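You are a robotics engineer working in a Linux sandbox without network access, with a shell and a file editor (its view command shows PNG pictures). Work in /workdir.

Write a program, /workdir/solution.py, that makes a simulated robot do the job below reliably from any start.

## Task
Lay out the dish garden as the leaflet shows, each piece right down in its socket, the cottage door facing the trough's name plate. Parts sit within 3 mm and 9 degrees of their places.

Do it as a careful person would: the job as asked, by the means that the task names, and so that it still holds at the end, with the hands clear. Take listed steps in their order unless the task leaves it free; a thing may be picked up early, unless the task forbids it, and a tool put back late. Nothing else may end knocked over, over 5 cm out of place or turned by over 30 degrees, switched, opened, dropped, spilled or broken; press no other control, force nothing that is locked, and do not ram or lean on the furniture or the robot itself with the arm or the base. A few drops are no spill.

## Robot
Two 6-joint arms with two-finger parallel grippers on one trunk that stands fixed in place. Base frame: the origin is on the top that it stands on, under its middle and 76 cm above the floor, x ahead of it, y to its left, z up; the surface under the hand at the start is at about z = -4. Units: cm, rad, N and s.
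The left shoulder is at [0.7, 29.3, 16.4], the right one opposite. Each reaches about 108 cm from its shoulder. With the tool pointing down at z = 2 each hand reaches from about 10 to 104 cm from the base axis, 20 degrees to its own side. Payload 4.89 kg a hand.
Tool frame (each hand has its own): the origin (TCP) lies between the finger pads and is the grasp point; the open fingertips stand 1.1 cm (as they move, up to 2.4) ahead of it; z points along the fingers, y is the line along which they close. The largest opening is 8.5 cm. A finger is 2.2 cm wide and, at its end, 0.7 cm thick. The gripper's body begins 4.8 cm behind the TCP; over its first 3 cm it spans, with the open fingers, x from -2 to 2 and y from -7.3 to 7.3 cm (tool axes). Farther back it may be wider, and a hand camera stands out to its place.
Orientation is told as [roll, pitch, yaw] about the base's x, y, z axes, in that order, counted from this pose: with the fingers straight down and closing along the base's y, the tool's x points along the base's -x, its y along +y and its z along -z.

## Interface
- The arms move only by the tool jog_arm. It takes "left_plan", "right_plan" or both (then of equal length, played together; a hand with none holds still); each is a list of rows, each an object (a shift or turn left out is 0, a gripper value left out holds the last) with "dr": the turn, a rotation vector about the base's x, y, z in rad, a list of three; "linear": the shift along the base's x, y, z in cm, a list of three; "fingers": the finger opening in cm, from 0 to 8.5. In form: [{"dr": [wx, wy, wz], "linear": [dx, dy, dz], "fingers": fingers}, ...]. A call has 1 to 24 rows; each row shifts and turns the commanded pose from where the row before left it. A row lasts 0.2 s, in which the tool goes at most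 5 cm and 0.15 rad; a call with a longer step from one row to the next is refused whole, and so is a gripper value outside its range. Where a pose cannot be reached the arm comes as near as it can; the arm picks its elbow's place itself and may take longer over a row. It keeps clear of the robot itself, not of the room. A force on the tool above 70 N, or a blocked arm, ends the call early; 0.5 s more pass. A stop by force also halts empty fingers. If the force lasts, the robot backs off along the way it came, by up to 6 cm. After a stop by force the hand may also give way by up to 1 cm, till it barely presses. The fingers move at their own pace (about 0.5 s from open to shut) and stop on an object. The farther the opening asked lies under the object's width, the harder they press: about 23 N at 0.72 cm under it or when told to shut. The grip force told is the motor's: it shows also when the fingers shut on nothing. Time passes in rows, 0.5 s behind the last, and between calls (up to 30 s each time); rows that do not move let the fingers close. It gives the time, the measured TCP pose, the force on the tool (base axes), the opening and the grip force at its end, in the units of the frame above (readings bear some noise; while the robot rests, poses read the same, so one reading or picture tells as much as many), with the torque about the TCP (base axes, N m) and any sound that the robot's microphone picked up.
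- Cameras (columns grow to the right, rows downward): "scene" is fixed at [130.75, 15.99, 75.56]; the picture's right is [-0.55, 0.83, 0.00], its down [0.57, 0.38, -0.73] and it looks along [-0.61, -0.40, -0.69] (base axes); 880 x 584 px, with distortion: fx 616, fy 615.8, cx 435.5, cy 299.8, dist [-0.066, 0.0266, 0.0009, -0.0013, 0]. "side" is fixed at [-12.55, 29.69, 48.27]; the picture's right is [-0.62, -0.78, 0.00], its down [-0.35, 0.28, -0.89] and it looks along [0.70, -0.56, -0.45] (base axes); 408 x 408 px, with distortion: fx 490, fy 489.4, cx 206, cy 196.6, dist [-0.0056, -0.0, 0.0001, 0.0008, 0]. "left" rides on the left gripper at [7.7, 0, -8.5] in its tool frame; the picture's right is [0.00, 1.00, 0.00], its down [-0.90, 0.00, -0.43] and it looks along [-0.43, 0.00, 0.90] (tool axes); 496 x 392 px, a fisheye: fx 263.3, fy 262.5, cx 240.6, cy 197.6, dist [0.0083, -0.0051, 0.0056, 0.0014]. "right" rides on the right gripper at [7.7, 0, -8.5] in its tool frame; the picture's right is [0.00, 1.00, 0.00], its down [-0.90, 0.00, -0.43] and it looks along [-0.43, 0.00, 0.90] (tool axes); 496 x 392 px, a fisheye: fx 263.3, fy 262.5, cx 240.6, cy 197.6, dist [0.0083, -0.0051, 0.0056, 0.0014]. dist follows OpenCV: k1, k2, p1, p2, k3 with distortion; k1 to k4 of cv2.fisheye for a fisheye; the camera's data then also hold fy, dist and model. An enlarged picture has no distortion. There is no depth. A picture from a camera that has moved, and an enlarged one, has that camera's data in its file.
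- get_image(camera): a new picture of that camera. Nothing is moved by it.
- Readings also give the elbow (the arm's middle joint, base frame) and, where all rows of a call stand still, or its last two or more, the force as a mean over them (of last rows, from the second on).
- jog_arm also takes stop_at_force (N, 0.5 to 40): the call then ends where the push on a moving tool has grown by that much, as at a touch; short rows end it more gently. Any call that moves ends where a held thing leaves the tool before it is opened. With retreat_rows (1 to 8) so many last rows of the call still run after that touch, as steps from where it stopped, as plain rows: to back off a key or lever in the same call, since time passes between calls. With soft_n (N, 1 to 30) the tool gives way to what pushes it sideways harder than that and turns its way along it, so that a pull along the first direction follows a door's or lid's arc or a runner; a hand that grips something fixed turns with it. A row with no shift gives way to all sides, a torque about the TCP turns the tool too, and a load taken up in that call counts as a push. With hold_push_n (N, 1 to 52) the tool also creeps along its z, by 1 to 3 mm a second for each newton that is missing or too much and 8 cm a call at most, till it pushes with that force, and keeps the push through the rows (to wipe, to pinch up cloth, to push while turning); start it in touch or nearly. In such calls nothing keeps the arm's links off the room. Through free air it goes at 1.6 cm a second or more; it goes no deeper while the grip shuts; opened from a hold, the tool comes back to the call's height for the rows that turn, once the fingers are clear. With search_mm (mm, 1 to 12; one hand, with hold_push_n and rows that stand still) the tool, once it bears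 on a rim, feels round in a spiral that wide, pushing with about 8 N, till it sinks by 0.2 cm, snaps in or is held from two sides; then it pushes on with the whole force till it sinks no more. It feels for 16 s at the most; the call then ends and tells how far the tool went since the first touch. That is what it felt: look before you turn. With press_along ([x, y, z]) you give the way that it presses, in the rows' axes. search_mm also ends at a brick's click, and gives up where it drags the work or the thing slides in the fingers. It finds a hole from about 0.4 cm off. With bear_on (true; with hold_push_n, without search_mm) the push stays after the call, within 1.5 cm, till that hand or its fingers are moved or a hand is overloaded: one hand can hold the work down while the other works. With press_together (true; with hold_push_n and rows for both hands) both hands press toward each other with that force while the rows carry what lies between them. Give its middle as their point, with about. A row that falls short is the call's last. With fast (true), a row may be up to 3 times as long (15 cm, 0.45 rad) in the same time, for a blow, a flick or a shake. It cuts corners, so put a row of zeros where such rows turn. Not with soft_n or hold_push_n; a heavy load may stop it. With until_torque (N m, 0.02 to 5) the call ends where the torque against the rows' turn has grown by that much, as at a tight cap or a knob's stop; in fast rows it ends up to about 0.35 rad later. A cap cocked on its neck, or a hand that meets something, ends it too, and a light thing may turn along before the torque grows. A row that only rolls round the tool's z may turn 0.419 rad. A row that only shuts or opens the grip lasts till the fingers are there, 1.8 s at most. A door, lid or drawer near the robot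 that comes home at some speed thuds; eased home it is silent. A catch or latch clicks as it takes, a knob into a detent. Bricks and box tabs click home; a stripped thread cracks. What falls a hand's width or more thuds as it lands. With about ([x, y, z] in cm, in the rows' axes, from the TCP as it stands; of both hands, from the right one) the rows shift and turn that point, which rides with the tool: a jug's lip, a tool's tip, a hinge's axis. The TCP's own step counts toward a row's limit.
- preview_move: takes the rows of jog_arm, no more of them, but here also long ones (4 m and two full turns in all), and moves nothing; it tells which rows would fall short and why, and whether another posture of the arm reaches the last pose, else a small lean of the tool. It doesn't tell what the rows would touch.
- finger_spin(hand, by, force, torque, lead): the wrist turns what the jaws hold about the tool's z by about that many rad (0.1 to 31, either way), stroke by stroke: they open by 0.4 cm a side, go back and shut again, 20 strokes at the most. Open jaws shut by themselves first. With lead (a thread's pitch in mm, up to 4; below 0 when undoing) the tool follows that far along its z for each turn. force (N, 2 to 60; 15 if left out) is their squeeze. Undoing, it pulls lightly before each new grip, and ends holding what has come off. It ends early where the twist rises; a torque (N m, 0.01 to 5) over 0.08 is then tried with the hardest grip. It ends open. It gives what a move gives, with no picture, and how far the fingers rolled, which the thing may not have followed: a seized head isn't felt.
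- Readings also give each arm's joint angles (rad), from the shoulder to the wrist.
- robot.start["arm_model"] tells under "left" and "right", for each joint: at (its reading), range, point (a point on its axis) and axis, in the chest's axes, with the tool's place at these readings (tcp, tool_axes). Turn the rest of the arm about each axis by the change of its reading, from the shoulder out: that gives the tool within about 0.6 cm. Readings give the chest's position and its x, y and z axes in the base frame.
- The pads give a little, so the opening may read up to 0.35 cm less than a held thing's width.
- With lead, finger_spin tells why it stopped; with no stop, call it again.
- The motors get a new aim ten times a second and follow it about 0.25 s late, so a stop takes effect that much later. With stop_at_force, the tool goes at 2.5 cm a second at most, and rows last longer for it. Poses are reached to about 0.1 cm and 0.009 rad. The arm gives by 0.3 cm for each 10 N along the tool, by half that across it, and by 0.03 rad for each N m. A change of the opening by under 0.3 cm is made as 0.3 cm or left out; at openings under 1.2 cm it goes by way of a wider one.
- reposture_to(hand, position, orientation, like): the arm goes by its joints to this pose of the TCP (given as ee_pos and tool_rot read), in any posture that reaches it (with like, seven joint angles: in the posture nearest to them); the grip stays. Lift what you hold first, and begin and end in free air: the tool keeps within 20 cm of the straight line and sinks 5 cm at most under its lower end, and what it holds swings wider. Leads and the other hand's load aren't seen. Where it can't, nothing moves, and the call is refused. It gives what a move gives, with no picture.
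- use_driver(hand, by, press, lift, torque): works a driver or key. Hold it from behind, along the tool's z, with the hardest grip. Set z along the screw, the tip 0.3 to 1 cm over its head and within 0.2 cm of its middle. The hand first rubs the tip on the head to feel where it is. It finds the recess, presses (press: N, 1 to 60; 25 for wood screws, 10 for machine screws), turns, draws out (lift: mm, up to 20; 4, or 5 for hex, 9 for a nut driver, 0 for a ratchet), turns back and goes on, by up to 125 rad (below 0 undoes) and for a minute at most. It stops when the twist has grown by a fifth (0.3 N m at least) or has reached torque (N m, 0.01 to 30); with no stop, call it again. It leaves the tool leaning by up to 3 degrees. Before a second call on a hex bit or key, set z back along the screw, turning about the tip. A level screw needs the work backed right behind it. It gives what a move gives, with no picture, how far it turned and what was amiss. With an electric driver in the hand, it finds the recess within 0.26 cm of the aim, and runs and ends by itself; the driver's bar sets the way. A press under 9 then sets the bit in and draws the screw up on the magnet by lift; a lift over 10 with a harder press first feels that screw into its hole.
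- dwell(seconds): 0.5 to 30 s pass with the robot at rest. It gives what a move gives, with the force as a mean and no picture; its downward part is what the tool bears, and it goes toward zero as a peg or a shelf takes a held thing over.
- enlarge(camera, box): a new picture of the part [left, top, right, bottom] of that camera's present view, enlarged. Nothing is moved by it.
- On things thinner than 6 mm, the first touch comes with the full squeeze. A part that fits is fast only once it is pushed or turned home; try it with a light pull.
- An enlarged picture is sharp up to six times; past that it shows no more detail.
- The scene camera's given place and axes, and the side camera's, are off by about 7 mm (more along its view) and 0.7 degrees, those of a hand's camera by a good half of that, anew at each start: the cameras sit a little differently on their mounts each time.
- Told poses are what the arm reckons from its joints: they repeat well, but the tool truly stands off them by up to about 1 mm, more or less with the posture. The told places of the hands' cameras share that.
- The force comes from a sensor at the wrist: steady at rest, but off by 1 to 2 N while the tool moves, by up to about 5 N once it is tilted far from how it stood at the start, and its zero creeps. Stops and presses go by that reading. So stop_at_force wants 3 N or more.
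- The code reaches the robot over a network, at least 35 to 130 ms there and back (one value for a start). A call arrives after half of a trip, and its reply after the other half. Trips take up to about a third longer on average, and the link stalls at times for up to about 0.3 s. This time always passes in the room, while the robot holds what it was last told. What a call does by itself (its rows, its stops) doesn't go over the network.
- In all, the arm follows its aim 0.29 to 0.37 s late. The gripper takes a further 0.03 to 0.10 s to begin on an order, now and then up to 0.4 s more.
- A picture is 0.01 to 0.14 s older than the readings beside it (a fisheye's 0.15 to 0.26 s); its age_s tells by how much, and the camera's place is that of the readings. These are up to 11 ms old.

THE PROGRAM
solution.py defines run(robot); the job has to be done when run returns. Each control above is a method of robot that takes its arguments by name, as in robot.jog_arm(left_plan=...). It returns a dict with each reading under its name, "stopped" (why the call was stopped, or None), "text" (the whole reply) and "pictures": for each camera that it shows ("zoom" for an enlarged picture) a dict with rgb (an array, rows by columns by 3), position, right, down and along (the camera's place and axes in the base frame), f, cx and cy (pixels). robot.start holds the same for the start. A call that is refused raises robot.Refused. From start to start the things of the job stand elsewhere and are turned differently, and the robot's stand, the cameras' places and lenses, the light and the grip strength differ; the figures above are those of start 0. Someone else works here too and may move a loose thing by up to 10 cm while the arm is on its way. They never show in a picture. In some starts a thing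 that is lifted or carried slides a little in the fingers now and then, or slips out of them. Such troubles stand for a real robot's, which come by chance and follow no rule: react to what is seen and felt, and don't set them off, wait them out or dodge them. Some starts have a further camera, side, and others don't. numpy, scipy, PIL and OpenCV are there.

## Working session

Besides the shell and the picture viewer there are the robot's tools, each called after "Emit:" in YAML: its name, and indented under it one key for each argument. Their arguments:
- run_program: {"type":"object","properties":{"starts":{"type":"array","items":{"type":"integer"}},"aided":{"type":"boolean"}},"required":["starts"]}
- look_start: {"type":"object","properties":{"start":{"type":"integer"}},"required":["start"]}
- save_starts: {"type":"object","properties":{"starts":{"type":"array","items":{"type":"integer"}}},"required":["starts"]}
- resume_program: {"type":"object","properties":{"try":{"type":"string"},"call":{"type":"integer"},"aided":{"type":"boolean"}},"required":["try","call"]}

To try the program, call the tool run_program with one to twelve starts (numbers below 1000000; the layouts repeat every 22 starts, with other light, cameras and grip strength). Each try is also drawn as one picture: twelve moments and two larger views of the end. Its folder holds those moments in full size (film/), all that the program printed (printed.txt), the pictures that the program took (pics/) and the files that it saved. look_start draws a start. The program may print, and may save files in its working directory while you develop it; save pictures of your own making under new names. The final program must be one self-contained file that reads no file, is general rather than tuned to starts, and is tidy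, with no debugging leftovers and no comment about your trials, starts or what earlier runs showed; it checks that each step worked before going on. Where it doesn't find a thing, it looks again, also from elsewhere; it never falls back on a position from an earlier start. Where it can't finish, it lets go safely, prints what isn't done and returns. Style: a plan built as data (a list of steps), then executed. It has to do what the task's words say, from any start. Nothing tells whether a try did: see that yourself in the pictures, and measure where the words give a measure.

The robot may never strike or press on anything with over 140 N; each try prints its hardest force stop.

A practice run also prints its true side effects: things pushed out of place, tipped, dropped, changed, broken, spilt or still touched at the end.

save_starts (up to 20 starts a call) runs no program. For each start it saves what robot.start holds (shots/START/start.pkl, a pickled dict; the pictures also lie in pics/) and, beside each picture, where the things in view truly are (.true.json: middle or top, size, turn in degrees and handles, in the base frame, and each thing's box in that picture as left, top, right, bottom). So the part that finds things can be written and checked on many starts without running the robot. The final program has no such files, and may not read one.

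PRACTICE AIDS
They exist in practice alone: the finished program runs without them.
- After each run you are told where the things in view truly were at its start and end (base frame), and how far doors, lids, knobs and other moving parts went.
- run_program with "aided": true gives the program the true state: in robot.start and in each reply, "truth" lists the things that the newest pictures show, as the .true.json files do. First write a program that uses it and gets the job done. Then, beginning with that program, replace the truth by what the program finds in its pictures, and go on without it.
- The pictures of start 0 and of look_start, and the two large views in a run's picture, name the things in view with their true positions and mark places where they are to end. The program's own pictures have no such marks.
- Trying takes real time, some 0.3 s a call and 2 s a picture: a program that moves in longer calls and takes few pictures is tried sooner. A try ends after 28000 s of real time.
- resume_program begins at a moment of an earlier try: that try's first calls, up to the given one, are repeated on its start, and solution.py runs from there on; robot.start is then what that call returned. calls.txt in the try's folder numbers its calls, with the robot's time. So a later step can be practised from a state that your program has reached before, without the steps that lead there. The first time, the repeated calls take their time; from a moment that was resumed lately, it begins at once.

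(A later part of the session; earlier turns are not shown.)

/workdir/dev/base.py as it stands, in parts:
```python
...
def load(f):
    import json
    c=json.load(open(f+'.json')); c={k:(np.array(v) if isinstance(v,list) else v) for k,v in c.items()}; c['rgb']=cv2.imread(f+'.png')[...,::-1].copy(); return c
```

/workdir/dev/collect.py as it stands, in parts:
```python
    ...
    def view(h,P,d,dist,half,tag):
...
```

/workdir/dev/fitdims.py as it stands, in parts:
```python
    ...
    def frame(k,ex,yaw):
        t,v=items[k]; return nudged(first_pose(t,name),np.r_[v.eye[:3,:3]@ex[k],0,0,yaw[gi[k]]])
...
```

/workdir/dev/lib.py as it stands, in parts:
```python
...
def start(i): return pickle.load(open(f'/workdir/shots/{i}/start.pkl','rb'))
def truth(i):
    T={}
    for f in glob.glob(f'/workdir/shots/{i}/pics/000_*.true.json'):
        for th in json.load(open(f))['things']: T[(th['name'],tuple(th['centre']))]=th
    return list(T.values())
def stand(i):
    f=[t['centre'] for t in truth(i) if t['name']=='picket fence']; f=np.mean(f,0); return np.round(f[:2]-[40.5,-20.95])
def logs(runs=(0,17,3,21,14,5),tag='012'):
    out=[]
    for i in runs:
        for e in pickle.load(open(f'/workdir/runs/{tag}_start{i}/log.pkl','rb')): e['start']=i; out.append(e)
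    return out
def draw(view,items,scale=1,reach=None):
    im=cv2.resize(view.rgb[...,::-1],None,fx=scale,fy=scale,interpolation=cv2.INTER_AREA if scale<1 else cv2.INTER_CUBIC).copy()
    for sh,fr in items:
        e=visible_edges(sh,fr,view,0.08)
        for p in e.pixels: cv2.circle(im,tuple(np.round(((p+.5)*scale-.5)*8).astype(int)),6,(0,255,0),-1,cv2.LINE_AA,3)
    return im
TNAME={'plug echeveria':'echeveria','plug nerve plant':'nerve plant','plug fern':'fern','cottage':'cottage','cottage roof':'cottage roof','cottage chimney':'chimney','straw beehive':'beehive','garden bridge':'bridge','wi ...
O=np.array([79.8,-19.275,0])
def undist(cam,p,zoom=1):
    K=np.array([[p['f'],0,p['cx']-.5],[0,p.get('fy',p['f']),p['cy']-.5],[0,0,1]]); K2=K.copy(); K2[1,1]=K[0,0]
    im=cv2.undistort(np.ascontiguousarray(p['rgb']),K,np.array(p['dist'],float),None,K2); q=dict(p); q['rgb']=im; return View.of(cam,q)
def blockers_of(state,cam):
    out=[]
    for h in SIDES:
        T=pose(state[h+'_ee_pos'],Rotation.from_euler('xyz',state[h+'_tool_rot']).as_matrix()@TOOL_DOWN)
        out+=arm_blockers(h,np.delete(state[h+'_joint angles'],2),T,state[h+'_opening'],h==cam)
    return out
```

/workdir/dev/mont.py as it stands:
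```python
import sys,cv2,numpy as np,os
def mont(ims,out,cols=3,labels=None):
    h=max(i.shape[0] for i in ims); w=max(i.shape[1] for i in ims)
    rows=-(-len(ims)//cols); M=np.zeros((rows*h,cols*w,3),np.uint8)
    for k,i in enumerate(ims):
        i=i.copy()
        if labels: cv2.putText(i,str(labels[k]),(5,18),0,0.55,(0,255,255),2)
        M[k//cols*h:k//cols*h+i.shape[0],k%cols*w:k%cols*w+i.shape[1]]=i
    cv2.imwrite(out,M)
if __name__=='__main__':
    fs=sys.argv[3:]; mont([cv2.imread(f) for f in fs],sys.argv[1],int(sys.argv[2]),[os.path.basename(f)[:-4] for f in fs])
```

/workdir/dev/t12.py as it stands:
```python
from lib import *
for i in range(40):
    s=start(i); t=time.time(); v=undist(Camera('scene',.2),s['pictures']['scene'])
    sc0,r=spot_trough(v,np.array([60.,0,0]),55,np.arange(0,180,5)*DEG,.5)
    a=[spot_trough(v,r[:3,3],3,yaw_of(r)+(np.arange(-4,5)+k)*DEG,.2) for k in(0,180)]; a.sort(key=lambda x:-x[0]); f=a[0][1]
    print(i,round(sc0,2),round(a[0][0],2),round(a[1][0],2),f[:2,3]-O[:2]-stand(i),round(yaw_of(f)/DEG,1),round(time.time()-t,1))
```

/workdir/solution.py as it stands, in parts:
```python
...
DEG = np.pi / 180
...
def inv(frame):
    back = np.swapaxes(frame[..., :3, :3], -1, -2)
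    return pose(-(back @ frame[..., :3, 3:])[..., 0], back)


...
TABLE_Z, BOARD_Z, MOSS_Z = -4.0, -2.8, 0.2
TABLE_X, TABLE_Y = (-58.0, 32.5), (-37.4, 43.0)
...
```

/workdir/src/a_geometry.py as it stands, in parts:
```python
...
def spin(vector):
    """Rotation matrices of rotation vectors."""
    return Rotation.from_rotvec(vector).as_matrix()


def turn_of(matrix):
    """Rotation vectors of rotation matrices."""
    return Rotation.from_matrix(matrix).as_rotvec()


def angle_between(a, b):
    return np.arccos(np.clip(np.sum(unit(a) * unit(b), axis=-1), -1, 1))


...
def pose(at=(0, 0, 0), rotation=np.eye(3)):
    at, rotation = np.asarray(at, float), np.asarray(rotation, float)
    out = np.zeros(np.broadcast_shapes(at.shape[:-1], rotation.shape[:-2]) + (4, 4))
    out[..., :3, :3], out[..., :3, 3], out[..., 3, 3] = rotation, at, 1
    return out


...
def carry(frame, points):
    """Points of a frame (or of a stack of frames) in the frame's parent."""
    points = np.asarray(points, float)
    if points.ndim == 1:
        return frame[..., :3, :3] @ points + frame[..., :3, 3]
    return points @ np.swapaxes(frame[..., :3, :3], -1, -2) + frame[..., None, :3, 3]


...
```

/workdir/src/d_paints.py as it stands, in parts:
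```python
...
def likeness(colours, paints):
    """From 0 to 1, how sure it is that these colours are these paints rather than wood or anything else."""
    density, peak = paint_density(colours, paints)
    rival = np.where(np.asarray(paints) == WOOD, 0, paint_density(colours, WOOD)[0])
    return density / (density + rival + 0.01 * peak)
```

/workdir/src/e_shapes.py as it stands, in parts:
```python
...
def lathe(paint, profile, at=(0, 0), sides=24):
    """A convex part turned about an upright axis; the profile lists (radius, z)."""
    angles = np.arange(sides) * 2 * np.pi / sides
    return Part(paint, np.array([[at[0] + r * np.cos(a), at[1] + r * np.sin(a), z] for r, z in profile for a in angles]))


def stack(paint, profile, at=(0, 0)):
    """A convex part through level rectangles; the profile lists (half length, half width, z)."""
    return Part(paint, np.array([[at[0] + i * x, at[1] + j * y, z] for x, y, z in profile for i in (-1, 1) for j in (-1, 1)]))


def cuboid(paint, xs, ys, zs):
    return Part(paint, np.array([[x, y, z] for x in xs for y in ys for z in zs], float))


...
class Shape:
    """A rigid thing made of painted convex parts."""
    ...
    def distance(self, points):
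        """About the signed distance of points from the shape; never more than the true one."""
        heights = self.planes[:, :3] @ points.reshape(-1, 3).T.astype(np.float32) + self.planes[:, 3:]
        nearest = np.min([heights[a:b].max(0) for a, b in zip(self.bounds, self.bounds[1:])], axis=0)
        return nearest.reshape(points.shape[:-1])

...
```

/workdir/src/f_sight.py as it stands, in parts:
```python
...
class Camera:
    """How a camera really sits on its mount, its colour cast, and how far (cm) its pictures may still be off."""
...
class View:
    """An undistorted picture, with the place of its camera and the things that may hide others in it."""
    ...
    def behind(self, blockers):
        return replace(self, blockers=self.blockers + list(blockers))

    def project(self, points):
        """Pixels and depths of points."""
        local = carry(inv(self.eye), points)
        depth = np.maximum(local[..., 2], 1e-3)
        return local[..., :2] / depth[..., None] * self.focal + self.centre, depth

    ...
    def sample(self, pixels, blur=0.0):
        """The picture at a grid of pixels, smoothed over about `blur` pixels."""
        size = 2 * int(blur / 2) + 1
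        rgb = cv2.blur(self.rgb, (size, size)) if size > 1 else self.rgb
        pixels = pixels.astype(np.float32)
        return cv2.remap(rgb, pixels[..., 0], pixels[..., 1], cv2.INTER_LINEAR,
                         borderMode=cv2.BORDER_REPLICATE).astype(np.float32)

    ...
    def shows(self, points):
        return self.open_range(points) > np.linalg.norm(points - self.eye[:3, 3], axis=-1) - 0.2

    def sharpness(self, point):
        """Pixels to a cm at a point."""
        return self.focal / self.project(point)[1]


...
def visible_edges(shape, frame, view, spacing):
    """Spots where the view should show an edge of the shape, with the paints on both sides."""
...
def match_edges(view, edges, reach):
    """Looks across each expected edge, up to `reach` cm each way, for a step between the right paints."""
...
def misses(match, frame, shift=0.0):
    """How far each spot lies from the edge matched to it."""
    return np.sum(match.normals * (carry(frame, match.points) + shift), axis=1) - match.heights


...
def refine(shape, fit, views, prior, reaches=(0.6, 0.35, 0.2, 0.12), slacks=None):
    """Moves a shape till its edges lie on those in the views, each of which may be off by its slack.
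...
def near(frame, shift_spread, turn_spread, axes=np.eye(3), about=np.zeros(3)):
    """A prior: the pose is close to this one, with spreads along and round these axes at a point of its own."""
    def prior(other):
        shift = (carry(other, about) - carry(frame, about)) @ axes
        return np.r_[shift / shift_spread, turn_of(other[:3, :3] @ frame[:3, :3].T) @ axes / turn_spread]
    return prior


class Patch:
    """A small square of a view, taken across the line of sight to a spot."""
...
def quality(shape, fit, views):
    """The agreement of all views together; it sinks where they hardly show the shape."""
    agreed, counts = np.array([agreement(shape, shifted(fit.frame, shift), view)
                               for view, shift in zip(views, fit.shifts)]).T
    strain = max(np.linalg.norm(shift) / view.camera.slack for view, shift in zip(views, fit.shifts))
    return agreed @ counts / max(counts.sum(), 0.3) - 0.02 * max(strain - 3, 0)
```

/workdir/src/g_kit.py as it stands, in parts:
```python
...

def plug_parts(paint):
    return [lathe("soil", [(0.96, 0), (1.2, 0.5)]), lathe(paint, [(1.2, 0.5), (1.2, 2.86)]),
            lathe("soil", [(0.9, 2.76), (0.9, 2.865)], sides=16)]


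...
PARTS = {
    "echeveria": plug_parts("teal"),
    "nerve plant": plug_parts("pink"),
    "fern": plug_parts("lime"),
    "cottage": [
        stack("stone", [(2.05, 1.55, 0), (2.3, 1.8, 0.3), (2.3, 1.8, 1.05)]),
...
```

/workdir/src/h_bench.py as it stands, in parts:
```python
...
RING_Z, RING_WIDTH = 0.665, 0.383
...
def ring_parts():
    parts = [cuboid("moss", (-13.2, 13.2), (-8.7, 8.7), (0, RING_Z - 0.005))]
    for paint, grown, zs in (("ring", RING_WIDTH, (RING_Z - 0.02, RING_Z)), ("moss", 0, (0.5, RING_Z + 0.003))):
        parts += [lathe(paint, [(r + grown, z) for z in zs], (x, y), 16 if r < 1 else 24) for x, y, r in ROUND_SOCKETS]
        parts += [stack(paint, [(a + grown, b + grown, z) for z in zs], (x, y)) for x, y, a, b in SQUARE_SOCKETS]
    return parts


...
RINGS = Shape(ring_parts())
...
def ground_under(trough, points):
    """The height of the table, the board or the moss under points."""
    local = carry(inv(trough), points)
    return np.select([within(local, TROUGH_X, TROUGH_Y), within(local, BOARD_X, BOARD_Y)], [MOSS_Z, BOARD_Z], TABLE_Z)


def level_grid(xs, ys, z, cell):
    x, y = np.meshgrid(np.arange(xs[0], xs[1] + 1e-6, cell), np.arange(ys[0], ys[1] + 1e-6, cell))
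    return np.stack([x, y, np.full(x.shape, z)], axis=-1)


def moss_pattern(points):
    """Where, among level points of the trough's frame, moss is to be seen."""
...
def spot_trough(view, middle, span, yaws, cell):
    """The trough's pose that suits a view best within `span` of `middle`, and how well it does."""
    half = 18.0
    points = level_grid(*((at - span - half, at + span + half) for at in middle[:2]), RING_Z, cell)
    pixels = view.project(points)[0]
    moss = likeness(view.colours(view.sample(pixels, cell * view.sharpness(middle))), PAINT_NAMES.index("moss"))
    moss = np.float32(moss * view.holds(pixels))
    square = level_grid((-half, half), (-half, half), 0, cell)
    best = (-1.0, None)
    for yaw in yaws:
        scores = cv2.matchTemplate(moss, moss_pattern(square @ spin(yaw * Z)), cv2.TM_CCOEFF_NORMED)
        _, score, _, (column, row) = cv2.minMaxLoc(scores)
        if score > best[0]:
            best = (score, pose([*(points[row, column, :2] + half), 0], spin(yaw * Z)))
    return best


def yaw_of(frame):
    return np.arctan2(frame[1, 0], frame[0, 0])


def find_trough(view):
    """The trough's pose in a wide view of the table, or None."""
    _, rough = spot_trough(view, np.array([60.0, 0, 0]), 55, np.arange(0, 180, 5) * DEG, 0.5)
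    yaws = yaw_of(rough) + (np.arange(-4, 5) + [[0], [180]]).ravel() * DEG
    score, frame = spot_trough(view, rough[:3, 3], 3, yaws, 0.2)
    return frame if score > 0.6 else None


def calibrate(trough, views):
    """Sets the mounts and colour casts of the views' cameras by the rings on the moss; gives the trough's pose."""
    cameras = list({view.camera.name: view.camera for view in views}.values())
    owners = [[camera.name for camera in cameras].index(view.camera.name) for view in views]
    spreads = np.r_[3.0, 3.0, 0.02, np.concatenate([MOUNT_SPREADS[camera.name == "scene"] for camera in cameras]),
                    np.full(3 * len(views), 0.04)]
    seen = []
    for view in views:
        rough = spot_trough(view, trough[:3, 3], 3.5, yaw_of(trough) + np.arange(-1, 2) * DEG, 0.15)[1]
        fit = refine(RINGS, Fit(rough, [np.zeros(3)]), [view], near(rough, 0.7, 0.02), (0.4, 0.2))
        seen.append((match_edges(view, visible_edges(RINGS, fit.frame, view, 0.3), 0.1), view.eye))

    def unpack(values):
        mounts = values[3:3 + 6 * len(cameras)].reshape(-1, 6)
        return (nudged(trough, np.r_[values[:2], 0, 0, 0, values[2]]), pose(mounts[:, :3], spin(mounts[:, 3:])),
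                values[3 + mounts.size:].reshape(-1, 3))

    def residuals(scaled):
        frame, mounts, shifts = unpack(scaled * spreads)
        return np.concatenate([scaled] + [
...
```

```bash
cd /workdir/src; python - <<'E'
p='h_bench.py'; s=open(p).read()
s=s.replace("""        scores = cv2.matchTemplate(moss, moss_pattern(square @ spin(yaw * Z)), cv2.TM_CCOEFF_NORMED)
""","""        pattern = moss_pattern(square @ spin(yaw * Z))
        scores = cv2.matchTemplate(moss, pattern, cv2.TM_CCOEFF) / (pattern.var() * pattern.size)
""").replace("return frame if score > 0.6 else None","return frame if score > 0.4 else None")
open(p,'w').write(s)
E
cd ../dev; python t12.py | awk '{printf "%s | ", $0} NR%2==0{print ""}'
cat > t13.py <<'E'
from lib import *
cal=pickle.load(open('cal2.pkl','rb')); out={}
for i in(0,17,3,21,14,5):
    L=logs([i]); cams={n:Camera(n,.25 if n=='scene' else .06) for n in('scene','left','right')}
    T=find_trough(undist(cams['scene'],start(i)['pictures']['scene'])); t=time.time()
    V=lambda n:[View.of(cams[n],e['pic'],blockers_of(e['state'],n)) for e in L if e['cam']==n and(e['tag']=='trough' or e['tag']==('tile',12))]
    vs=[]
    for n in('left','scene','right'):
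        vs+=V(n); T=calibrate(T,vs); print(i,n,(T[:2,3]-O[:2]-stand(i)).round(3).tolist(),round(yaw_of(T)/DEG,2),round(time.time()-t,1))
    for n,c in cams.items():
        print('  ',n,c.mount[:3,3],turn_of(c.mount[:3,:3])*100,c.cast,cal[i,n][:3,3] if n!='scene' else '')
    out[i]=(T,{n:(c.mount,c.cast) for n,c in cams.items()})
pickle.dump(out,open('cal3.pkl','wb'))
E
python t13.py
```

```text
0 0.86 0.85 0.73 [0.   0.58] 0.0 0.4 | 1 0.8 0.82 0.69 [0.   0.58] 0.0 0.4 | 
2 0.84 0.82 0.7 [-0.8  -0.92] 0.0 0.4 | 3 0.82 0.8 0.69 [0.5  0.98] 0.0 0.4 | 
4 0.84 0.81 0.68 [-0.5   0.28] 0.0 0.3 | 5 0.82 0.83 0.72 [1.9  0.08] 0.0 0.2 | 
6 0.84 0.84 0.7 [2.2  0.28] 0.0 0.2 | 7 0.87 0.87 0.73 [ 1.7  -0.22] 0.0 0.3 | 
8 0.87 0.87 0.73 [-0.5   0.08] 0.0 0.2 | 9 0.84 0.86 0.72 [ 0.   -1.52] 0.0 0.2 | 
10 0.85 0.85 0.72 [-1.3   0.28] 0.0 0.2 | 11 0.85 0.84 0.72 [-1.    1.28] 0.0 0.2 | 
12 0.81 0.8 0.69 [ 1.   -1.22] 0.0 0.2 | 13 0.81 0.8 0.69 [-0.5   0.28] 0.0 0.3 | 
14 0.8 0.79 0.68 [0.5  2.78] 0.0 0.2 | 15 0.85 0.86 0.73 [-1.3  -0.52] 0.0 0.2 | 
16 0.84 0.84 0.71 [2.2  0.48] -1.0 0.3 | 17 0.77 0.78 0.66 [-0.3  -1.92] 0.0 0.3 | 
18 0.83 0.84 0.71 [ 0.5  -0.52] 0.0 0.3 | 19 0.84 0.85 0.7 [-1.3   1.58] -1.0 0.3 | 
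20 0.84 0.86 0.73 [-0.1   0.48] 0.0 0.3 | 21 0.82 0.83 0.71 [0.   1.08] 0.0 0.3 | 
22 0.86 0.85 0.72 [-0.3  -0.22] 0.0 0.3 | 23 0.85 0.86 0.73 [-1.7   0.58] 0.0 0.4 | 
24 0.81 0.85 0.71 [ 0.9  -0.42] 0.0 0.4 | 25 0.87 0.86 0.73 [0.5  0.08] 0.0 0.4 | 
26 0.86 0.86 0.73 [1.   1.58] 0.0 0.4 | 27 0.82 0.79 0.68 [1.7  1.78] 0.0 0.4 | 
28 0.83 0.85 0.7 [ 2.   -0.42] 0.0 0.4 | 29 0.86 0.85 0.72 [0.7  0.28] -1.0 0.4 | 
30 0.83 0.86 0.72 [-1.3  -0.92] 0.0 0.4 | 31 0.83 0.86 0.73 [-1.3   0.08] 0.0 0.4 | 
32 0.79 0.78 0.65 [-1.    0.28] 0.0 0.4 | 33 0.83 0.84 0.74 [ 2.4  -1.42] 1.0 0.4 | 
34 0.87 0.86 0.73 [-0.5   1.08] 0.0 0.4 | 35 0.82 0.81 0.7 [0.   0.58] 0.0 0.4 | 
36 0.82 0.82 0.68 [-0.3   1.58] 0.0 0.3 | 37 0.83 0.83 0.71 [-1.   -0.22] 0.0 0.2 | 
38 0.85 0.85 0.73 [-1.8   2.48] -1.0 0.3 | 39 0.84 0.87 0.73 [0.7  0.58] 0.0 0.3 | 
0 left [-0.047, -0.073] -0.25 1.2
0 scene [0.001, 0.085] 0.28 2.7
0 right [0.043, -0.027] 0.32 5.2
   scene [ 0.33 -0.84 -1.  ] [-0.51 -1.12 -1.37] [ 0.01 -0.01  0.01] 
   left [-0.33 -0.12  0.96] [-0.52  0.33 -0.27] [-0.11 -0.01  0.04] [-0.19 -0.01  1.02]
   right [ 0.11 -0.38 -0.81] [-0.13  0.13  0.06] [ 0.02  0.03 -0.  ] [ 0.1  -0.36 -0.84]
17 left [0.211, -0.064] 0.46 1.1
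17 scene [0.218, -0.07] 0.49 2.4
17 right [0.073, 0.053] 0.32 5.4
   scene [ 0.91 -0.08 -1.87] [-0.36  0.87 -1.56] [ 0.   -0.12  0.09] 
   left [-0.22  0.33 -0.48] [ 0.47  0.82 -0.54] [ 0.11 -0.07  0.07] [-0.01  0.33 -0.47]
   right [ 0.17 -0.65  0.59] [-0.3   1.36 -0.66] [ 0.06 -0.04  0.04] [ 0.25 -0.49  0.66]
3 left [0.114, 0.091] 0.26 1.0
3 scene [0.106, 0.082] 0.21 2.2
3 right [-0.034, 0.035] 0.22 4.6
   scene [ 0.12 -1.   -1.48] [-0.25 -0.31 -0.17] [ 0.08  0.   -0.03] 
   left [-0.1  -0.29 -1.03] [-0.49  0.79 -0.71] [-0.11  0.   -0.03] [ 0.05 -0.31 -1.  ]
   right [-0.14  0.28 -0.01] [-0.51  0.32 -0.35] [-0.06  0.04 -0.04] [-0.09  0.27 -0.02]
21 left [0.183, -0.117] 0.29 0.7
21 scene [0.178, -0.114] 0.29 1.7
21 right [0.093, -0.063] 0.49 3.6
   scene [ 0.51 -0.5  -2.4 ] [ 0.13 -1.27 -0.79] [ 0.12 -0.03  0.04] 
   left [ 0.04 -0.38 -0.02] [-0.13  0.23 -1.05] [ 0.14 -0.03  0.03] [ 0.24 -0.28  0.01]
   right [-0.22 -0.56  0.47] [ 0.37  0.33 -0.93] [ 0.05  0.03 -0.01] [-0.08 -0.53  0.41]
14 left [0.134, 0.009] 0.38 0.8
14 scene [0.141, -0.009] 0.32 1.6
14 right [0.026, 0.015] 0.24 3.3
   scene [ 0.37 -0.17 -0.27] [ 0.87 -1.71  0.08] [-0.03  0.02 -0.01] 
   left [ 0.33  0.18 -0.75] [-0.27  0.04 -0.27] [-0.03  0.06 -0.03] [ 0.47  0.27 -0.72]
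   right [-0.18 -0.39 -0.91] [-0.69  0.41  0.1 ] [ 0.02  0.03 -0.01] [-0.22 -0.37 -0.94]
5 left [0.276, 0.041] 0.36 0.7
5 scene [0.289, 0.043] 0.41 1.8
5 right [0.081, -0.053] 0.35 3.6
   scene [ 0.19 -0.29 -0.13] [ 0.71  0.33 -1.53] [ 0.03 -0.   -0.02] 
   left [-0.27 -0.38 -0.33] [-0.75  0.84 -1.15] [-0.04 -0.   -0.01] [-0.1  -0.28 -0.32]
   right [-0.04 -0.08 -0.24] [ 0.82 -0.44 -0.2 ] [ 0.03  0.01 -0.01] [-0.01  0.   -0.27]
```

```bash
cd /workdir/dev; cat > t14.py <<'E'
from lib import *
cal=pickle.load(open('cal2.pkl','rb'))
np.set_printoptions(precision=3)
for i in(0,17,3):
    L=logs([i]); T=pose(O+[*stand(i),0])
    for n in('left','right'):
        c=Camera(n,.001,cal[i,n])
        for e in L:
            if e['cam']==n and e['tag']=='trough':
                v=View.of(c,e['pic'],blockers_of(e['state'],n))
                f=refine(RINGS,Fit(T,[np.zeros(3)]),[v],near(T,1,.05),(.3,.15,.1,.1)).frame
                m=match_edges(v,visible_edges(RINGS,f,v,.3),.1); r=misses(m,f)
                print(i,n,(f[:3,3]-T[:3,3]),turn_of(f[:3,:3])/DEG,len(r),m.weights.mean().round(2),np.sqrt((r*r)@m.weights/m.weights.sum()).round(3),v.eye[:3,2],e['state'][n+'_joint angles'])
print({k:v for k,v in e['pic'].items() if k!='rgb'})
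E
python t14.py
```

```text
0 left [0.005 0.024 0.006] [ 0.054 -0.249  0.02 ] 1062 0.98 0.047 [-0.301 -0.022 -0.953] [0.483, 0.709, 0.0, 1.026, 1.908, 1.262, 2.868]
0 left [-0.01  -0.053 -0.022] [ 0.124 -0.037  0.037] 1163 0.86 0.063 [-0.304 -0.345 -0.888] [0.185, 0.693, 0.0, 1.335, 2.183, 0.887, 2.602]
0 left [-0.064  0.012  0.015] [0.039 0.115 0.023] 1117 0.88 0.049 [ 0.337  0.191 -0.922] [0.572, 0.634, 0.0, 1.337, 2.309, 1.496, 1.897]
0 left [ 0.033  0.038 -0.057] [ 0.016 -0.054 -0.037] 1048 0.97 0.056 [-0.066  0.07  -0.995] [0.387, 0.937, 0.0, 0.7, 1.962, 1.436, 2.766]
0 right [-0.009 -0.008 -0.013] [ 0.312 -0.147  0.052] 976 0.96 0.055 [ 0.056  0.363 -0.93 ] [-0.014, 0.271, 0.0, 1.96, 2.759, 1.089, 2.995]
0 right [0.004 0.003 0.005] [-0.194 -0.115  0.065] 1169 0.85 0.075 [ 0.265 -0.788 -0.556] [0.429, 0.728, 0.0, 1.145, 2.157, 2.215, 2.164]
0 right [ 0.025  0.02  -0.015] [ 0.252 -0.112 -0.016] 1012 0.95 0.052 [-0.416 -0.108 -0.903] [0.133, 0.754, 0.0, 0.85, 1.604, 1.567, 3.012]
0 right [ 0.054 -0.034 -0.049] [-0.21  -0.358  0.044] 1224 0.83 0.061 [ 0.873 -0.349 -0.342] [0.52, 0.602, 0.0, 1.459, 2.414, 2.484, 0.087]
17 left [-0.004 -0.04   0.024] [-0.104 -0.222  0.017] 1068 0.97 0.052 [-0.298 -0.027 -0.954] [0.515, 0.609, 0.0, 1.194, 1.981, 1.269, 2.896]
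17 left [-0.033 -0.089 -0.059] [ 0.088 -0.057 -0.025] 1173 0.87 0.062 [-0.298 -0.355 -0.886] [0.199, 0.593, 0.0, 1.51, 2.272, 0.887, 2.616]
17 left [0.066 0.053 0.078] [0.132 0.025 0.105] 1110 0.88 0.043 [ 0.335  0.186 -0.924] [0.614, 0.557, 0.0, 1.466, 2.363, 1.513, 1.934]
17 left [0.031 0.003 0.041] [ 0.008 -0.116  0.028] 1120 0.95 0.057 [-0.3   -0.029 -0.954] [0.319, 1.052, 0.0, 0.497, 1.665, 1.239, 2.693]
17 right [ 0.01   0.047 -0.031] [ 0.21  -0.075 -0.007] 1044 0.96 0.052 [ 0.036  0.549 -0.835] [-0.012, 0.084, 0.0, 2.185, 2.801, 1.094, -2.756]
17 right [0.045 0.033 0.003] [ 0.007 -0.06   0.052] 1166 0.86 0.073 [-0.407 -0.425 -0.809] [0.487, 0.646, 0.0, 1.133, 1.611, 1.88, -2.892]
17 right [ 0.016  0.037 -0.043] [ 0.162 -0.109  0.   ] 1036 0.93 0.04 [-0.616  0.303 -0.727] [0.124, 0.757, 0.0, 0.761, 1.302, 1.297, -2.786]
17 right [-0.055  0.026 -0.063] [ 0.016 -0.07   0.013] 1159 0.89 0.043 [ 0.519 -0.224 -0.825] [0.642, 0.569, 0.0, 1.726, 2.501, 2.517, -1.295]
3 left [ 0.002  0.01  -0.02 ] [ 0.018 -0.126 -0.01 ] 1065 0.94 0.056 [ 0.124  0.184 -0.975] [0.531, 0.628, 0.0, 1.236, 2.204, 1.482, 2.372]
3 left [0.015 0.002 0.013] [ 0.167 -0.001  0.027] 1174 0.84 0.066 [-0.306 -0.345 -0.888] [0.269, 0.646, 0.0, 1.435, 2.302, 0.901, 2.697]
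3 left [-0.036  0.048  0.008] [0.099 0.156 0.031] 1120 0.85 0.049 [ 0.338  0.191 -0.921] [0.672, 0.637, 0.0, 1.333, 2.316, 1.531, 1.983]
3 left [ 0.046 -0.011 -0.033] [ 0.062 -0.067 -0.007] 1012 0.95 0.058 [-0.072  0.073 -0.995] [0.469, 0.894, 0.0, 0.78, 2.005, 1.468, 2.845]
3 right [-0.094  0.019 -0.071] [ 0.141 -0.036 -0.038] 959 0.95 0.047 [ 0.26   0.111 -0.959] [0.096, 0.166, 0.0, 2.199, 3.061, 1.635, -2.806]
3 right [-0.056  0.066 -0.069] [0.086 0.059 0.01 ] 1069 0.84 0.073 [-0.188 -0.336 -0.923] [0.41, 0.545, 0.0, 1.433, 2.114, 1.894, -3.014]
3 right [ 0.009 -0.007 -0.05 ] [ 0.059 -0.047  0.01 ] 1042 0.88 0.061 [-0.11   0.416 -0.903] [0.18, 0.81, 0.0, 0.752, 1.564, 1.576, -1.655]
3 right [-0.146 -0.    -0.129] [-0.117  0.039 -0.029] 1226 0.82 0.06 [ 0.875 -0.344 -0.34 ] [0.49, 0.463, 0.0, 1.698, 2.555, 2.471, 0.035]
{'position': array([79.18,  3.36,  9.63]), 'right': array([ 0.704, -0.406,  0.583]), 'down': array([-0.641, -0.009,  0.768]), 'along': array([-0.307, -0.914, -0.267]), 'f': 1129.3, 'cx': 689.1, 'cy': 399.7, 'age_s': 0.192}
```

```bash
cd /workdir/src; python - <<'E'
p='h_bench.py'; s=open(p).read()
s=s.replace('''    parts = [cuboid("moss", (-13.2, 13.2), (-8.7, 8.7), (0, RING_Z - 0.005))]
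    for paint, grown, zs in (("ring", RING_WIDTH, (RING_Z - 0.02, RING_Z)), ("moss", 0, (0.5, RING_Z + 0.003))):''','''    parts = []
    for paint, grown, zs in (("ring", RING_WIDTH, (RING_Z - 0.004, RING_Z)), ("moss", 0, (RING_Z - 0.002, RING_Z + 0.002))):''')
s=s.replace('''        seen.append((match_edges(view, visible_edges(RINGS, fit.frame, view, 0.3), 0.1), view.eye))
''','''        match = match_edges(view, visible_edges(RINGS, fit.frame, view, 0.4), 0.1)
        trust = np.abs(misses(match, fit.frame, fit.shifts[0])) < 0.1
        seen.append((match._replace(weights=match.weights * trust), view.eye))
''')
open(p,'w').write(s)
E
cd ../dev; python t14.py | cut -c1-90 | head -8; python t13.py
```

```text
0 left [ 0.002  0.022 -0.005] [-0.004 -0.095 -0.005] 888 0.98 0.023 [-0.301 -0.022 -0.953]
0 left [-0.013 -0.045 -0.021] [ 0.012  0.005 -0.003] 895 0.95 0.018 [-0.304 -0.345 -0.888]
0 left [-0.039  0.006 -0.03 ] [-0.023  0.045  0.028] 874 0.96 0.019 [ 0.337  0.191 -0.922]
0 left [ 0.035  0.052 -0.034] [-0.056 -0.053 -0.024] 848 0.98 0.022 [-0.066  0.07  -0.995]
0 right [-0.01  -0.014 -0.019] [ 0.111 -0.099  0.054] 833 0.95 0.027 [ 0.056  0.363 -0.93 
0 right [ 0.    -0.005 -0.005] [-0.157 -0.054  0.017] 892 0.94 0.039 [ 0.265 -0.788 -0.556
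0 right [ 0.019  0.01  -0.023] [-0.056  0.043 -0.011] 835 0.94 0.024 [-0.416 -0.108 -0.903
0 right [0.007 0.01  0.014] [-0.202 -0.156 -0.017] 894 0.94 0.044 [ 0.873 -0.349 -0.342] [
0 left [-0.034, 0.061] 0.01 0.7
0 scene [-0.035, 0.062] 0.0 1.5
0 right [-0.002, 0.01] 0.03 3.2
   scene [-0.03 -0.03  0.18] [ 0.2  -0.69 -0.95] [ 0.01 -0.01  0.01] 
   left [-0.2  -0.01  0.99] [-0.27 -0.23  0.08] [-0.1  -0.01  0.04] [-0.19 -0.01  1.02]
   right [ 0.05 -0.34 -0.82] [0.06 0.12 0.62] [ 0.02  0.03 -0.  ] [ 0.1  -0.36 -0.84]
17 left [0.138, -0.118] 0.16 0.7
17 scene [0.136, -0.122] 0.15 1.7
17 right [0.021, 0.038] 0.06 3.4
   scene [ 0.56  0.44 -1.01] [ 0.07  1.11 -1.13] [ 0.01 -0.12  0.09] 
   left [-0.05  0.38 -0.47] [ 0.6   0.24 -0.26] [ 0.11 -0.07  0.07] [-0.01  0.33 -0.47]
   right [ 0.23 -0.49  0.65] [ 0.26  1.11 -0.39] [ 0.06 -0.04  0.04] [ 0.25 -0.49  0.66]
3 left [0.024, 0.058] -0.1 0.7
3 scene [0.024, 0.058] -0.1 1.4
3 right [-0.096, 0.064] -0.16 3.0
   scene [ 0.03 -0.56 -0.81] [ 0.19 -0.17  0.47] [ 0.07  0.   -0.03] 
   left [ 0.1  -0.24 -1.02] [-0.44  0.09 -0.26] [-0.11  0.   -0.03] [ 0.05 -0.31 -1.  ]
   right [-0.08  0.33 -0.05] [-0.32 -0.09  0.21] [-0.06  0.04 -0.04] [-0.09  0.27 -0.02]
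21 left [0.104, -0.115] 0.01 0.7
21 scene [0.101, -0.115] 0.01 1.5
21 right [0.03, -0.035] -0.03 3.5
   scene [-0.28  0.09 -1.58] [ 0.65 -0.49 -0.1 ] [ 0.12 -0.03  0.04] 
   left [ 0.2  -0.31  0.  ] [-0.01 -0.42 -0.36] [ 0.15 -0.03  0.03] [ 0.24 -0.28  0.01]
   right [-0.15 -0.48  0.47] [ 0.79 -0.12 -0.18] [ 0.04  0.03 -0.01] [-0.08 -0.53  0.41]
14 left [0.129, -0.033] 0.05 0.7
14 scene [0.129, -0.034] 0.04 1.7
14 right [-0.017, 0.052] 0.02 3.5
   scene [ 0.2  -0.03  0.27] [ 0.93 -1.53  0.38] [-0.03  0.02 -0.01] 
   left [ 0.47  0.31 -0.74] [-0.   -0.46 -0.06] [-0.03  0.06 -0.03] [ 0.47  0.27 -0.72]
   right [-0.24 -0.38 -0.96] [-0.63  0.39  0.55] [ 0.02  0.03 -0.01] [-0.22 -0.37 -0.94]
5 left [0.192, 0.017] 0.05 0.8
5 scene [0.193, 0.016] 0.04 1.8
5 right [0.021, -0.028] -0.02 3.7
   scene [0.27 0.1  0.69] [ 0.92  0.38 -0.86] [ 0.03 -0.   -0.02] 
   left [-0.13 -0.32 -0.34] [-0.65  0.29 -0.68] [-0.04 -0.   -0.01] [-0.1  -0.28 -0.32]
   right [ 0.01 -0.02 -0.28] [ 1.07 -0.81  0.33] [ 0.03  0.01 -0.01] [-0.01  0.   -0.27]
```

```bash
cd /workdir/src; python - <<'E'
p='g_kit.py'; s=open(p).read()
s=s.replace('''def plug_parts(paint):
    return [lathe("soil", [(0.96, 0), (1.2, 0.5)]), lathe(paint, [(1.2, 0.5), (1.2, 2.86)]),
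            lathe("soil", [(0.9, 2.76), (0.9, 2.865)], sides=16)]''','''def plug_parts(paint, crown):
    return [lathe("soil", [(0.96, 0), (1.2, 0.5)]), lathe(paint, [(1.2, 0.5), (1.2, 2.86)]),
            lathe("leaves", [(0.95, 2.86), *crown], sides=10)]''')
s=s.replace('plug_parts("teal")','plug_parts("teal", [(1.3, 3.4), (1.2, 4.2), (0.4, 5.0)])').replace('plug_parts("pink")','plug_parts("pink", [(1.5, 3.3), (1.4, 4.3), (0.6, 4.8)])').replace('plug_parts("lime")','plug_parts("lime", [(1.3, 3.8), (1.2, 5.0), (0.6, 5.5)])')
s+='''

class Kind:
    """A sort of piece: its shape, how often it repeats round its upright axis (0: round), and its telltale paint."""

    def __init__(self, name, repeats, mark):
        self.name, self.repeats, self.mark = name, repeats, PAINT_NAMES.index(mark)
        self.shape = Shape(PARTS[name])
        self.body = Shape([part for part in PARTS[name] if part.paint != "leaves"])

    def yaws(self, step):
        return np.arange(0, 360 / self.repeats, step) * DEG if self.repeats else np.zeros(1)

    def upright(self):
        return spin(np.outer(self.yaws(15), Z))

    def tumbled(self):
        """Rotations that cover all the ways in which the piece can lie."""
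        leans = [spin(heading * Z) @ spin(tilt * DEG * Y) for tilt in (25, 50, 70, 90, 110, 135, 160, 180)
                 for heading in np.linspace(0, 2 * np.pi, int(1.5 + 15 * np.sin(tilt * DEG)), endpoint=False)]
        return (np.array(leans)[:, None] @ spin(np.outer(self.yaws(30), Z))).reshape(-1, 3, 3)


KINDS = {kind.name: kind for kind in (
    Kind("echeveria", 0, "teal"), Kind("nerve plant", 0, "pink"), Kind("fern", 0, "lime"),
    Kind("cottage", 1, "plaster"), Kind("cottage roof", 1, "brick"), Kind("chimney", 4, "stone"),
    Kind("beehive", 0, "straw"), Kind("bridge", 2, "rail"), Kind("well", 2, "stone"),
    Kind("yellow toadstool", 0, "yellow"), Kind("red toadstool", 0, "red"), Kind("fence", 2, "white"),
    Kind("lantern post", 0, "stone"), Kind("firebox", 0, "stone"), Kind("lantern roof", 0, "slate"),
)}
'''
open(p,'w').write(s)
E
cat > i_finding.py <<'E'
# ---------------------------------------------------------------- finding pieces

Finding = namedtuple("Finding", "quality frame standing")
UNSEEN = Finding(0.0, None, False)
SURE, LIKELY = 0.72, 0.52


def tilt_of(frame):
    return angle_between(frame[..., :3, 2], Z)


def standing_on(level, frame):
    """A prior: the piece stands upright at this level, near this pose."""
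    def prior(other):
        return np.r_[other[:2, 2] / 0.004, (other[2, 3] - level) / 0.04, other[:2, 3] - frame[:2, 3]]
    return prior


def rough_poses(kind, views, spot, span, rotations, trough, count):
    """The best poses, by paints alone, with the piece's middle within `span` of the spot."""
    shape = kind.shape
    steps = np.arange(-span, span + 1e-6, 0.2)
    places = spot + np.stack(np.meshgrid(steps, steps, np.arange(-2.1, 2.2, 0.3)), axis=-1).reshape(-1, 3)
    heights = places[:, 2] - ground_under(trough, places)
    patches = [Patch(view, spot, shape.radius + 2.0 + span, 0.2) for view in views]
    worths = [min(np.sqrt(view.sharpness(spot) / 40), 1) for view in views]
    cells = [np.round(patch.cells(places)).astype(int) for patch in patches]
    lookups, found = None, []
    for rotation in rotations:
        maps = [patch.scores(shape, rotation) for patch in patches]
        size = len(maps[0][0])
        lookups = lookups or [np.clip(at + size // 2, 0, size - 1) @ [1, size] for at in cells]
        agreed = sum((worth * score * share).ravel()[at] for worth, (score, share), at in zip(worths, maps, lookups))
        counted = sum((worth * share).ravel()[at] for worth, (_, share), at in zip(worths, maps, lookups))
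        gap = np.abs(heights + ((kind.body.corners - shape.middle) @ rotation[2]).min())
        scores = agreed / np.maximum(counted, 0.3) - 0.08 * np.minimum(gap, 1.5)
        best = scores.argmax()
        found.append((scores[best], pose(places[best] - rotation @ shape.middle, rotation)))
    found.sort(key=lambda entry: -entry[0])
    return [frame for score, frame in found[:count] if score > max(0.2, found[0][0] - 0.2)]


def settle(kind, frame, views, standing, reaches=(0.5, 0.3, 0.15)):
    """The finding that results from fitting the piece's edges, starting at this pose."""
    level = min((TABLE_Z, BOARD_Z, MOSS_Z), key=lambda z: abs(z - frame[2, 3]))
    prior = standing_on(level, frame) if standing else near(frame, 0.4, 0.3, about=kind.shape.middle)
    fit = refine(kind.shape, Fit(frame, np.zeros((len(views), 3))), views, prior, reaches)
    return Finding(quality(kind.shape, fit, views) + 0.03 * standing, fit.frame, standing)


def best_of(findings):
    return max([UNSEEN, *findings], key=lambda finding: finding.quality)


def find_standing(kind, views, spot, span, trough):
    frames = rough_poses(kind, views, spot, span, kind.upright(), trough, 2)
    best = best_of(settle(kind, frame, views, True) for frame in frames)
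    if best.frame is not None and kind.repeats == 1:
        best = best_of([best, settle(kind, best.frame @ pose(rotation=spin(np.pi * Z)), views, True)])
    return best


def find_tumbled(kind, views, spot, span, trough):
    rotations = np.concatenate([kind.upright(), kind.tumbled()])
    frames = rough_poses(kind, views, spot, span, rotations, trough, 6 if kind.repeats else 4)
    best = best_of(settle(kind, frame, views, False) for frame in frames)
    if best.frame is not None and kind.repeats == 1:
        best = best_of([best, settle(kind, best.frame @ pose(rotation=spin(np.pi * Z)), views, False)])
    return best


def marked_spots(view, marks, trough):
    """For each of these paints, the places on the table where the view shows a patch of it, with its strength."""
    cell = 0.3
    points = carry(trough, level_grid((TABLE_X[0] - 3, TABLE_X[1]), (TABLE_Y[0], TABLE_Y[1] + 2), 0, cell))
    points[..., 2] = ground_under(trough, points) + 1.6
    shown = view.shows(points)
    if not shown.any():
        return {}
    colours = view.colours(view.sample(view.project(points)[0], 0.2 * np.median(view.sharpness(points[shown]))))
    spots = {}
    for mark in marks:
        like = np.float32(likeness(colours, mark) * shown)
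        blobs = cv2.GaussianBlur(like, (0, 0), 0.7 / cell) - cv2.GaussianBlur(like, (0, 0), 2.5 / cell)
        peaks = (blobs > 0.12) & (blobs >= cv2.dilate(blobs, np.ones((15, 15), np.uint8)))
        spots[mark] = list(zip(blobs[peaks], points[peaks]))
    return spots


def views_of(views, spot, count=2):
    """The views that show a spot best, each from another place."""
    probes = spot + 1.5 * np.vstack([np.eye(3), -np.eye(3)[:2], np.zeros(3)])
    ranked = sorted(((view.shows(probes).mean() ** 2 * np.sqrt(view.sharpness(spot)), index)
                     for index, view in enumerate(views)), reverse=True)
    chosen = []
    for worth, index in ranked:
        sight = views[index].eye[:3, 3] - spot
        if worth > 0.4 and all(angle_between(sight, other.eye[:3, 3] - spot) > 0.1 for other in chosen):
            chosen.append(views[index])
    return chosen[:count]


@dataclass(eq=False)
class Piece:
    kind: Kind
    frame: np.ndarray = None
    standing: bool = False
    seated: bool = False

    @property
    def middle(self):
        return carry(self.frame, self.kind.shape.middle)


def in_the_way(pieces, but=None):
    return [(piece.kind.shape, piece.frame) for piece in pieces if piece.frame is not None and piece is not but]


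def is_taken(pieces, point):
    return any(shape.distance(carry(inv(frame), point)) < 0.5 for shape, frame in in_the_way(pieces))


def discover(pieces, views, trough):
    """Looks through the views for the pieces whose places aren't known, the surest first."""
    marks = {piece.kind.mark for piece in pieces if piece.frame is None}
    spots = {mark: [] for mark in marks}
    for view in views:
        for mark, found in marked_spots(view.behind(in_the_way(pieces)), marks, trough).items():
            spots[mark] += found
    for finder, enough in ((find_standing, SURE), (find_tumbled, LIKELY)):
        open_views = [view.behind(in_the_way(pieces)) for view in views]
        offers = []
        for kind in dict.fromkeys(piece.kind for piece in pieces if piece.frame is None):
            for spot in distinct(spots[kind.mark])[:12]:
                chosen = views_of(open_views, spot)
                if chosen and not is_taken(pieces, spot):
                    offers.append((finder(kind, chosen, spot, 2.6, trough), kind))
        for finding, kind in sorted(offers, key=lambda offer: -offer[0].quality):
            piece = next((piece for piece in pieces if piece.kind is kind and piece.frame is None), None)
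            if piece and finding.quality > enough and not is_taken(pieces, carry(finding.frame, kind.shape.middle)):
                piece.frame, piece.standing, piece.finding = finding.frame, finding.standing, finding


def distinct(spots):
    """The spots by falling strength, without those that lie by a stronger one."""
    kept = []
    for _, spot in sorted(spots, key=lambda entry: -entry[0]):
        if all(np.linalg.norm(spot - other) > 2.2 for other in kept):
            kept.append(spot)
    return kept
E
cd ../dev; cat >> lib.py <<'E'
def kname(t): return TNAME.get(t['name'],'toadstool')
def new_pieces(): return [Piece(k) for k in KINDS.values()]+[Piece(KINDS['fence'])]
def compare(p,T):
    """error of piece against the truth list"""
    if p.frame is None: return None
    c=[t for t in T if kname(t)==p.kind.name or (kname(t)=='toadstool' and 'toadstool' in p.kind.name)]
    t=min(c,key=lambda t:np.linalg.norm(t['centre']-p.middle)); mid=carry(p.frame,[0,0,t['size'][2]/2])
    dy=(yaw_of(p.frame)/DEG-t['yaw']-180); per=360/max(p.kind.repeats,1); dy=(dy+per/2)%per-per/2 if p.kind.repeats and t['tilt']<30 else 0
    return mid-t['centre'],tilt_of(p.frame)/DEG,t['tilt'],dy
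def logviews(i,cal):
    T,c=cal[i]; cams={n:Camera(n,.2 if n=='scene' else .06,*c[n]) for n in c}; L=logs([i])
    for e in L: e['view']=View.of(cams[e['cam']],e['pic'],blockers_of(e['state'],e['cam'])+[(s,T) for s in SCREENS])
    return T,L
E
cat > t15.py <<'E'
from lib import *
import lib
cal=pickle.load(open('cal3.pkl','rb'))
for i in map(int,sys.argv[1:]):
    T,L=logviews(i,cal); vs=[e['view'] for e in L if isinstance(e['tag'],tuple)]; P=new_pieces(); t=time.time()
    discover(P,vs,T); print('start',i,round(time.time()-t,1))
    for p in P:
        c=compare(p,truth(i))
        print(f'  {p.kind.name:17}','MISSING' if c is None else f'q {p.finding.quality:.2f} st {p.standing:d} d {c[0]} tilt {c[1]:.0f}/{c[2]} yaw {c[3]:.0f}')
    mont([draw(v,in_the_way(P)) for v in vs],f'/workdir/v/s{i}.png',2)
E
python t15.py 0 17
```

```text
start 0 26.3
  echeveria         q 0.90 st 1 d [ 0.   0.2 -0. ] tilt 0/0 yaw 0
  nerve plant       MISSING
  fern              q 0.66 st 0 d [1.25 2.3  0.4 ] tilt 74/85 yaw 0
  cottage           q 0.76 st 0 d [14.78 -5.83 -0.58] tilt 95/0 yaw 87
  cottage roof      q 0.93 st 1 d [-0.07 -0.   -0.05] tilt 0/0 yaw -1
  chimney           q 0.86 st 1 d [0.13 0.06 0.  ] tilt 0/0 yaw 2
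  beehive           q 0.95 st 1 d [-0.01  0.02  0.05] tilt 0/0 yaw 0
  bridge            q 0.75 st 1 d [0.01 0.02 0.  ] tilt 0/0 yaw 0
  well              q 0.86 st 1 d [ 0.04  0.03 -0.04] tilt 0/0 yaw -0
  yellow toadstool  q 0.87 st 0 d [-0.48 -0.15 -0.26] tilt 134/163 yaw 0
  red toadstool     q 0.86 st 1 d [-0.09  0.01  0.  ] tilt 0/0 yaw 0
  fence             q 0.94 st 1 d [-0.09 -0.04 -0.  ] tilt 0/0 yaw 0
  lantern post      q 0.92 st 1 d [-0.02  0.01 -0.05] tilt 0/0 yaw 0
  firebox           q 0.71 st 0 d [-6.27  1.21  0.56] tilt 47/90 yaw 0
  lantern roof      q 0.87 st 1 d [-0.11 -0.02 -0.  ] tilt 0/0 yaw 0
  fence             q 0.89 st 1 d [-0.09 -0.03 -0.  ] tilt 0/0 yaw 0
start 17 47.5
  echeveria         q 0.88 st 1 d [ 0.25  0.05 -0.  ] tilt 0/0 yaw 0
  nerve plant       q 0.67 st 0 d [-0.14  0.11 -0.21] tilt 2/0 yaw 0
  fern              q 0.69 st 0 d [-0.09  0.08  0.04] tilt 0/0 yaw 0
  cottage           q 0.74 st 0 d [15.84 -5.16 -0.31] tilt 24/0 yaw 161
  cottage roof      q 0.79 st 1 d [-0.37 -0.03 -0.25] tilt 0/9 yaw 12
  chimney           q 0.81 st 1 d [-0.05 -0.01  0.  ] tilt 0/0 yaw 0
  beehive           MISSING
  bridge            q 0.89 st 1 d [0.08 0.03 0.  ] tilt 0/0 yaw 0
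  well              q 0.66 st 0 d [ 63.42 -16.07   1.18] tilt 44/90 yaw 0
  yellow toadstool  q 0.84 st 0 d [-4.01 -0.62 -1.12] tilt 73/0 yaw 0
  red toadstool     q 0.83 st 0 d [-4.04 -1.17 -1.14] tilt 76/0 yaw 0
  fence             q 0.86 st 1 d [-0.2  -0.02 -0.  ] tilt 0/0 yaw 2
  lantern post      q 0.82 st 1 d [ 0.    0.02 -0.05] tilt 0/0 yaw 0
  firebox           q 0.81 st 1 d [-0.05  0.03 -0.  ] tilt 0/0 yaw 0
  lantern roof      q 0.72 st 0 d [-0.88 -0.28 -0.45] tilt 38/38 yaw 0
  fence             q 0.77 st 0 d [ 38.63 -11.78  -2.67] tilt 41/0 yaw 1
```

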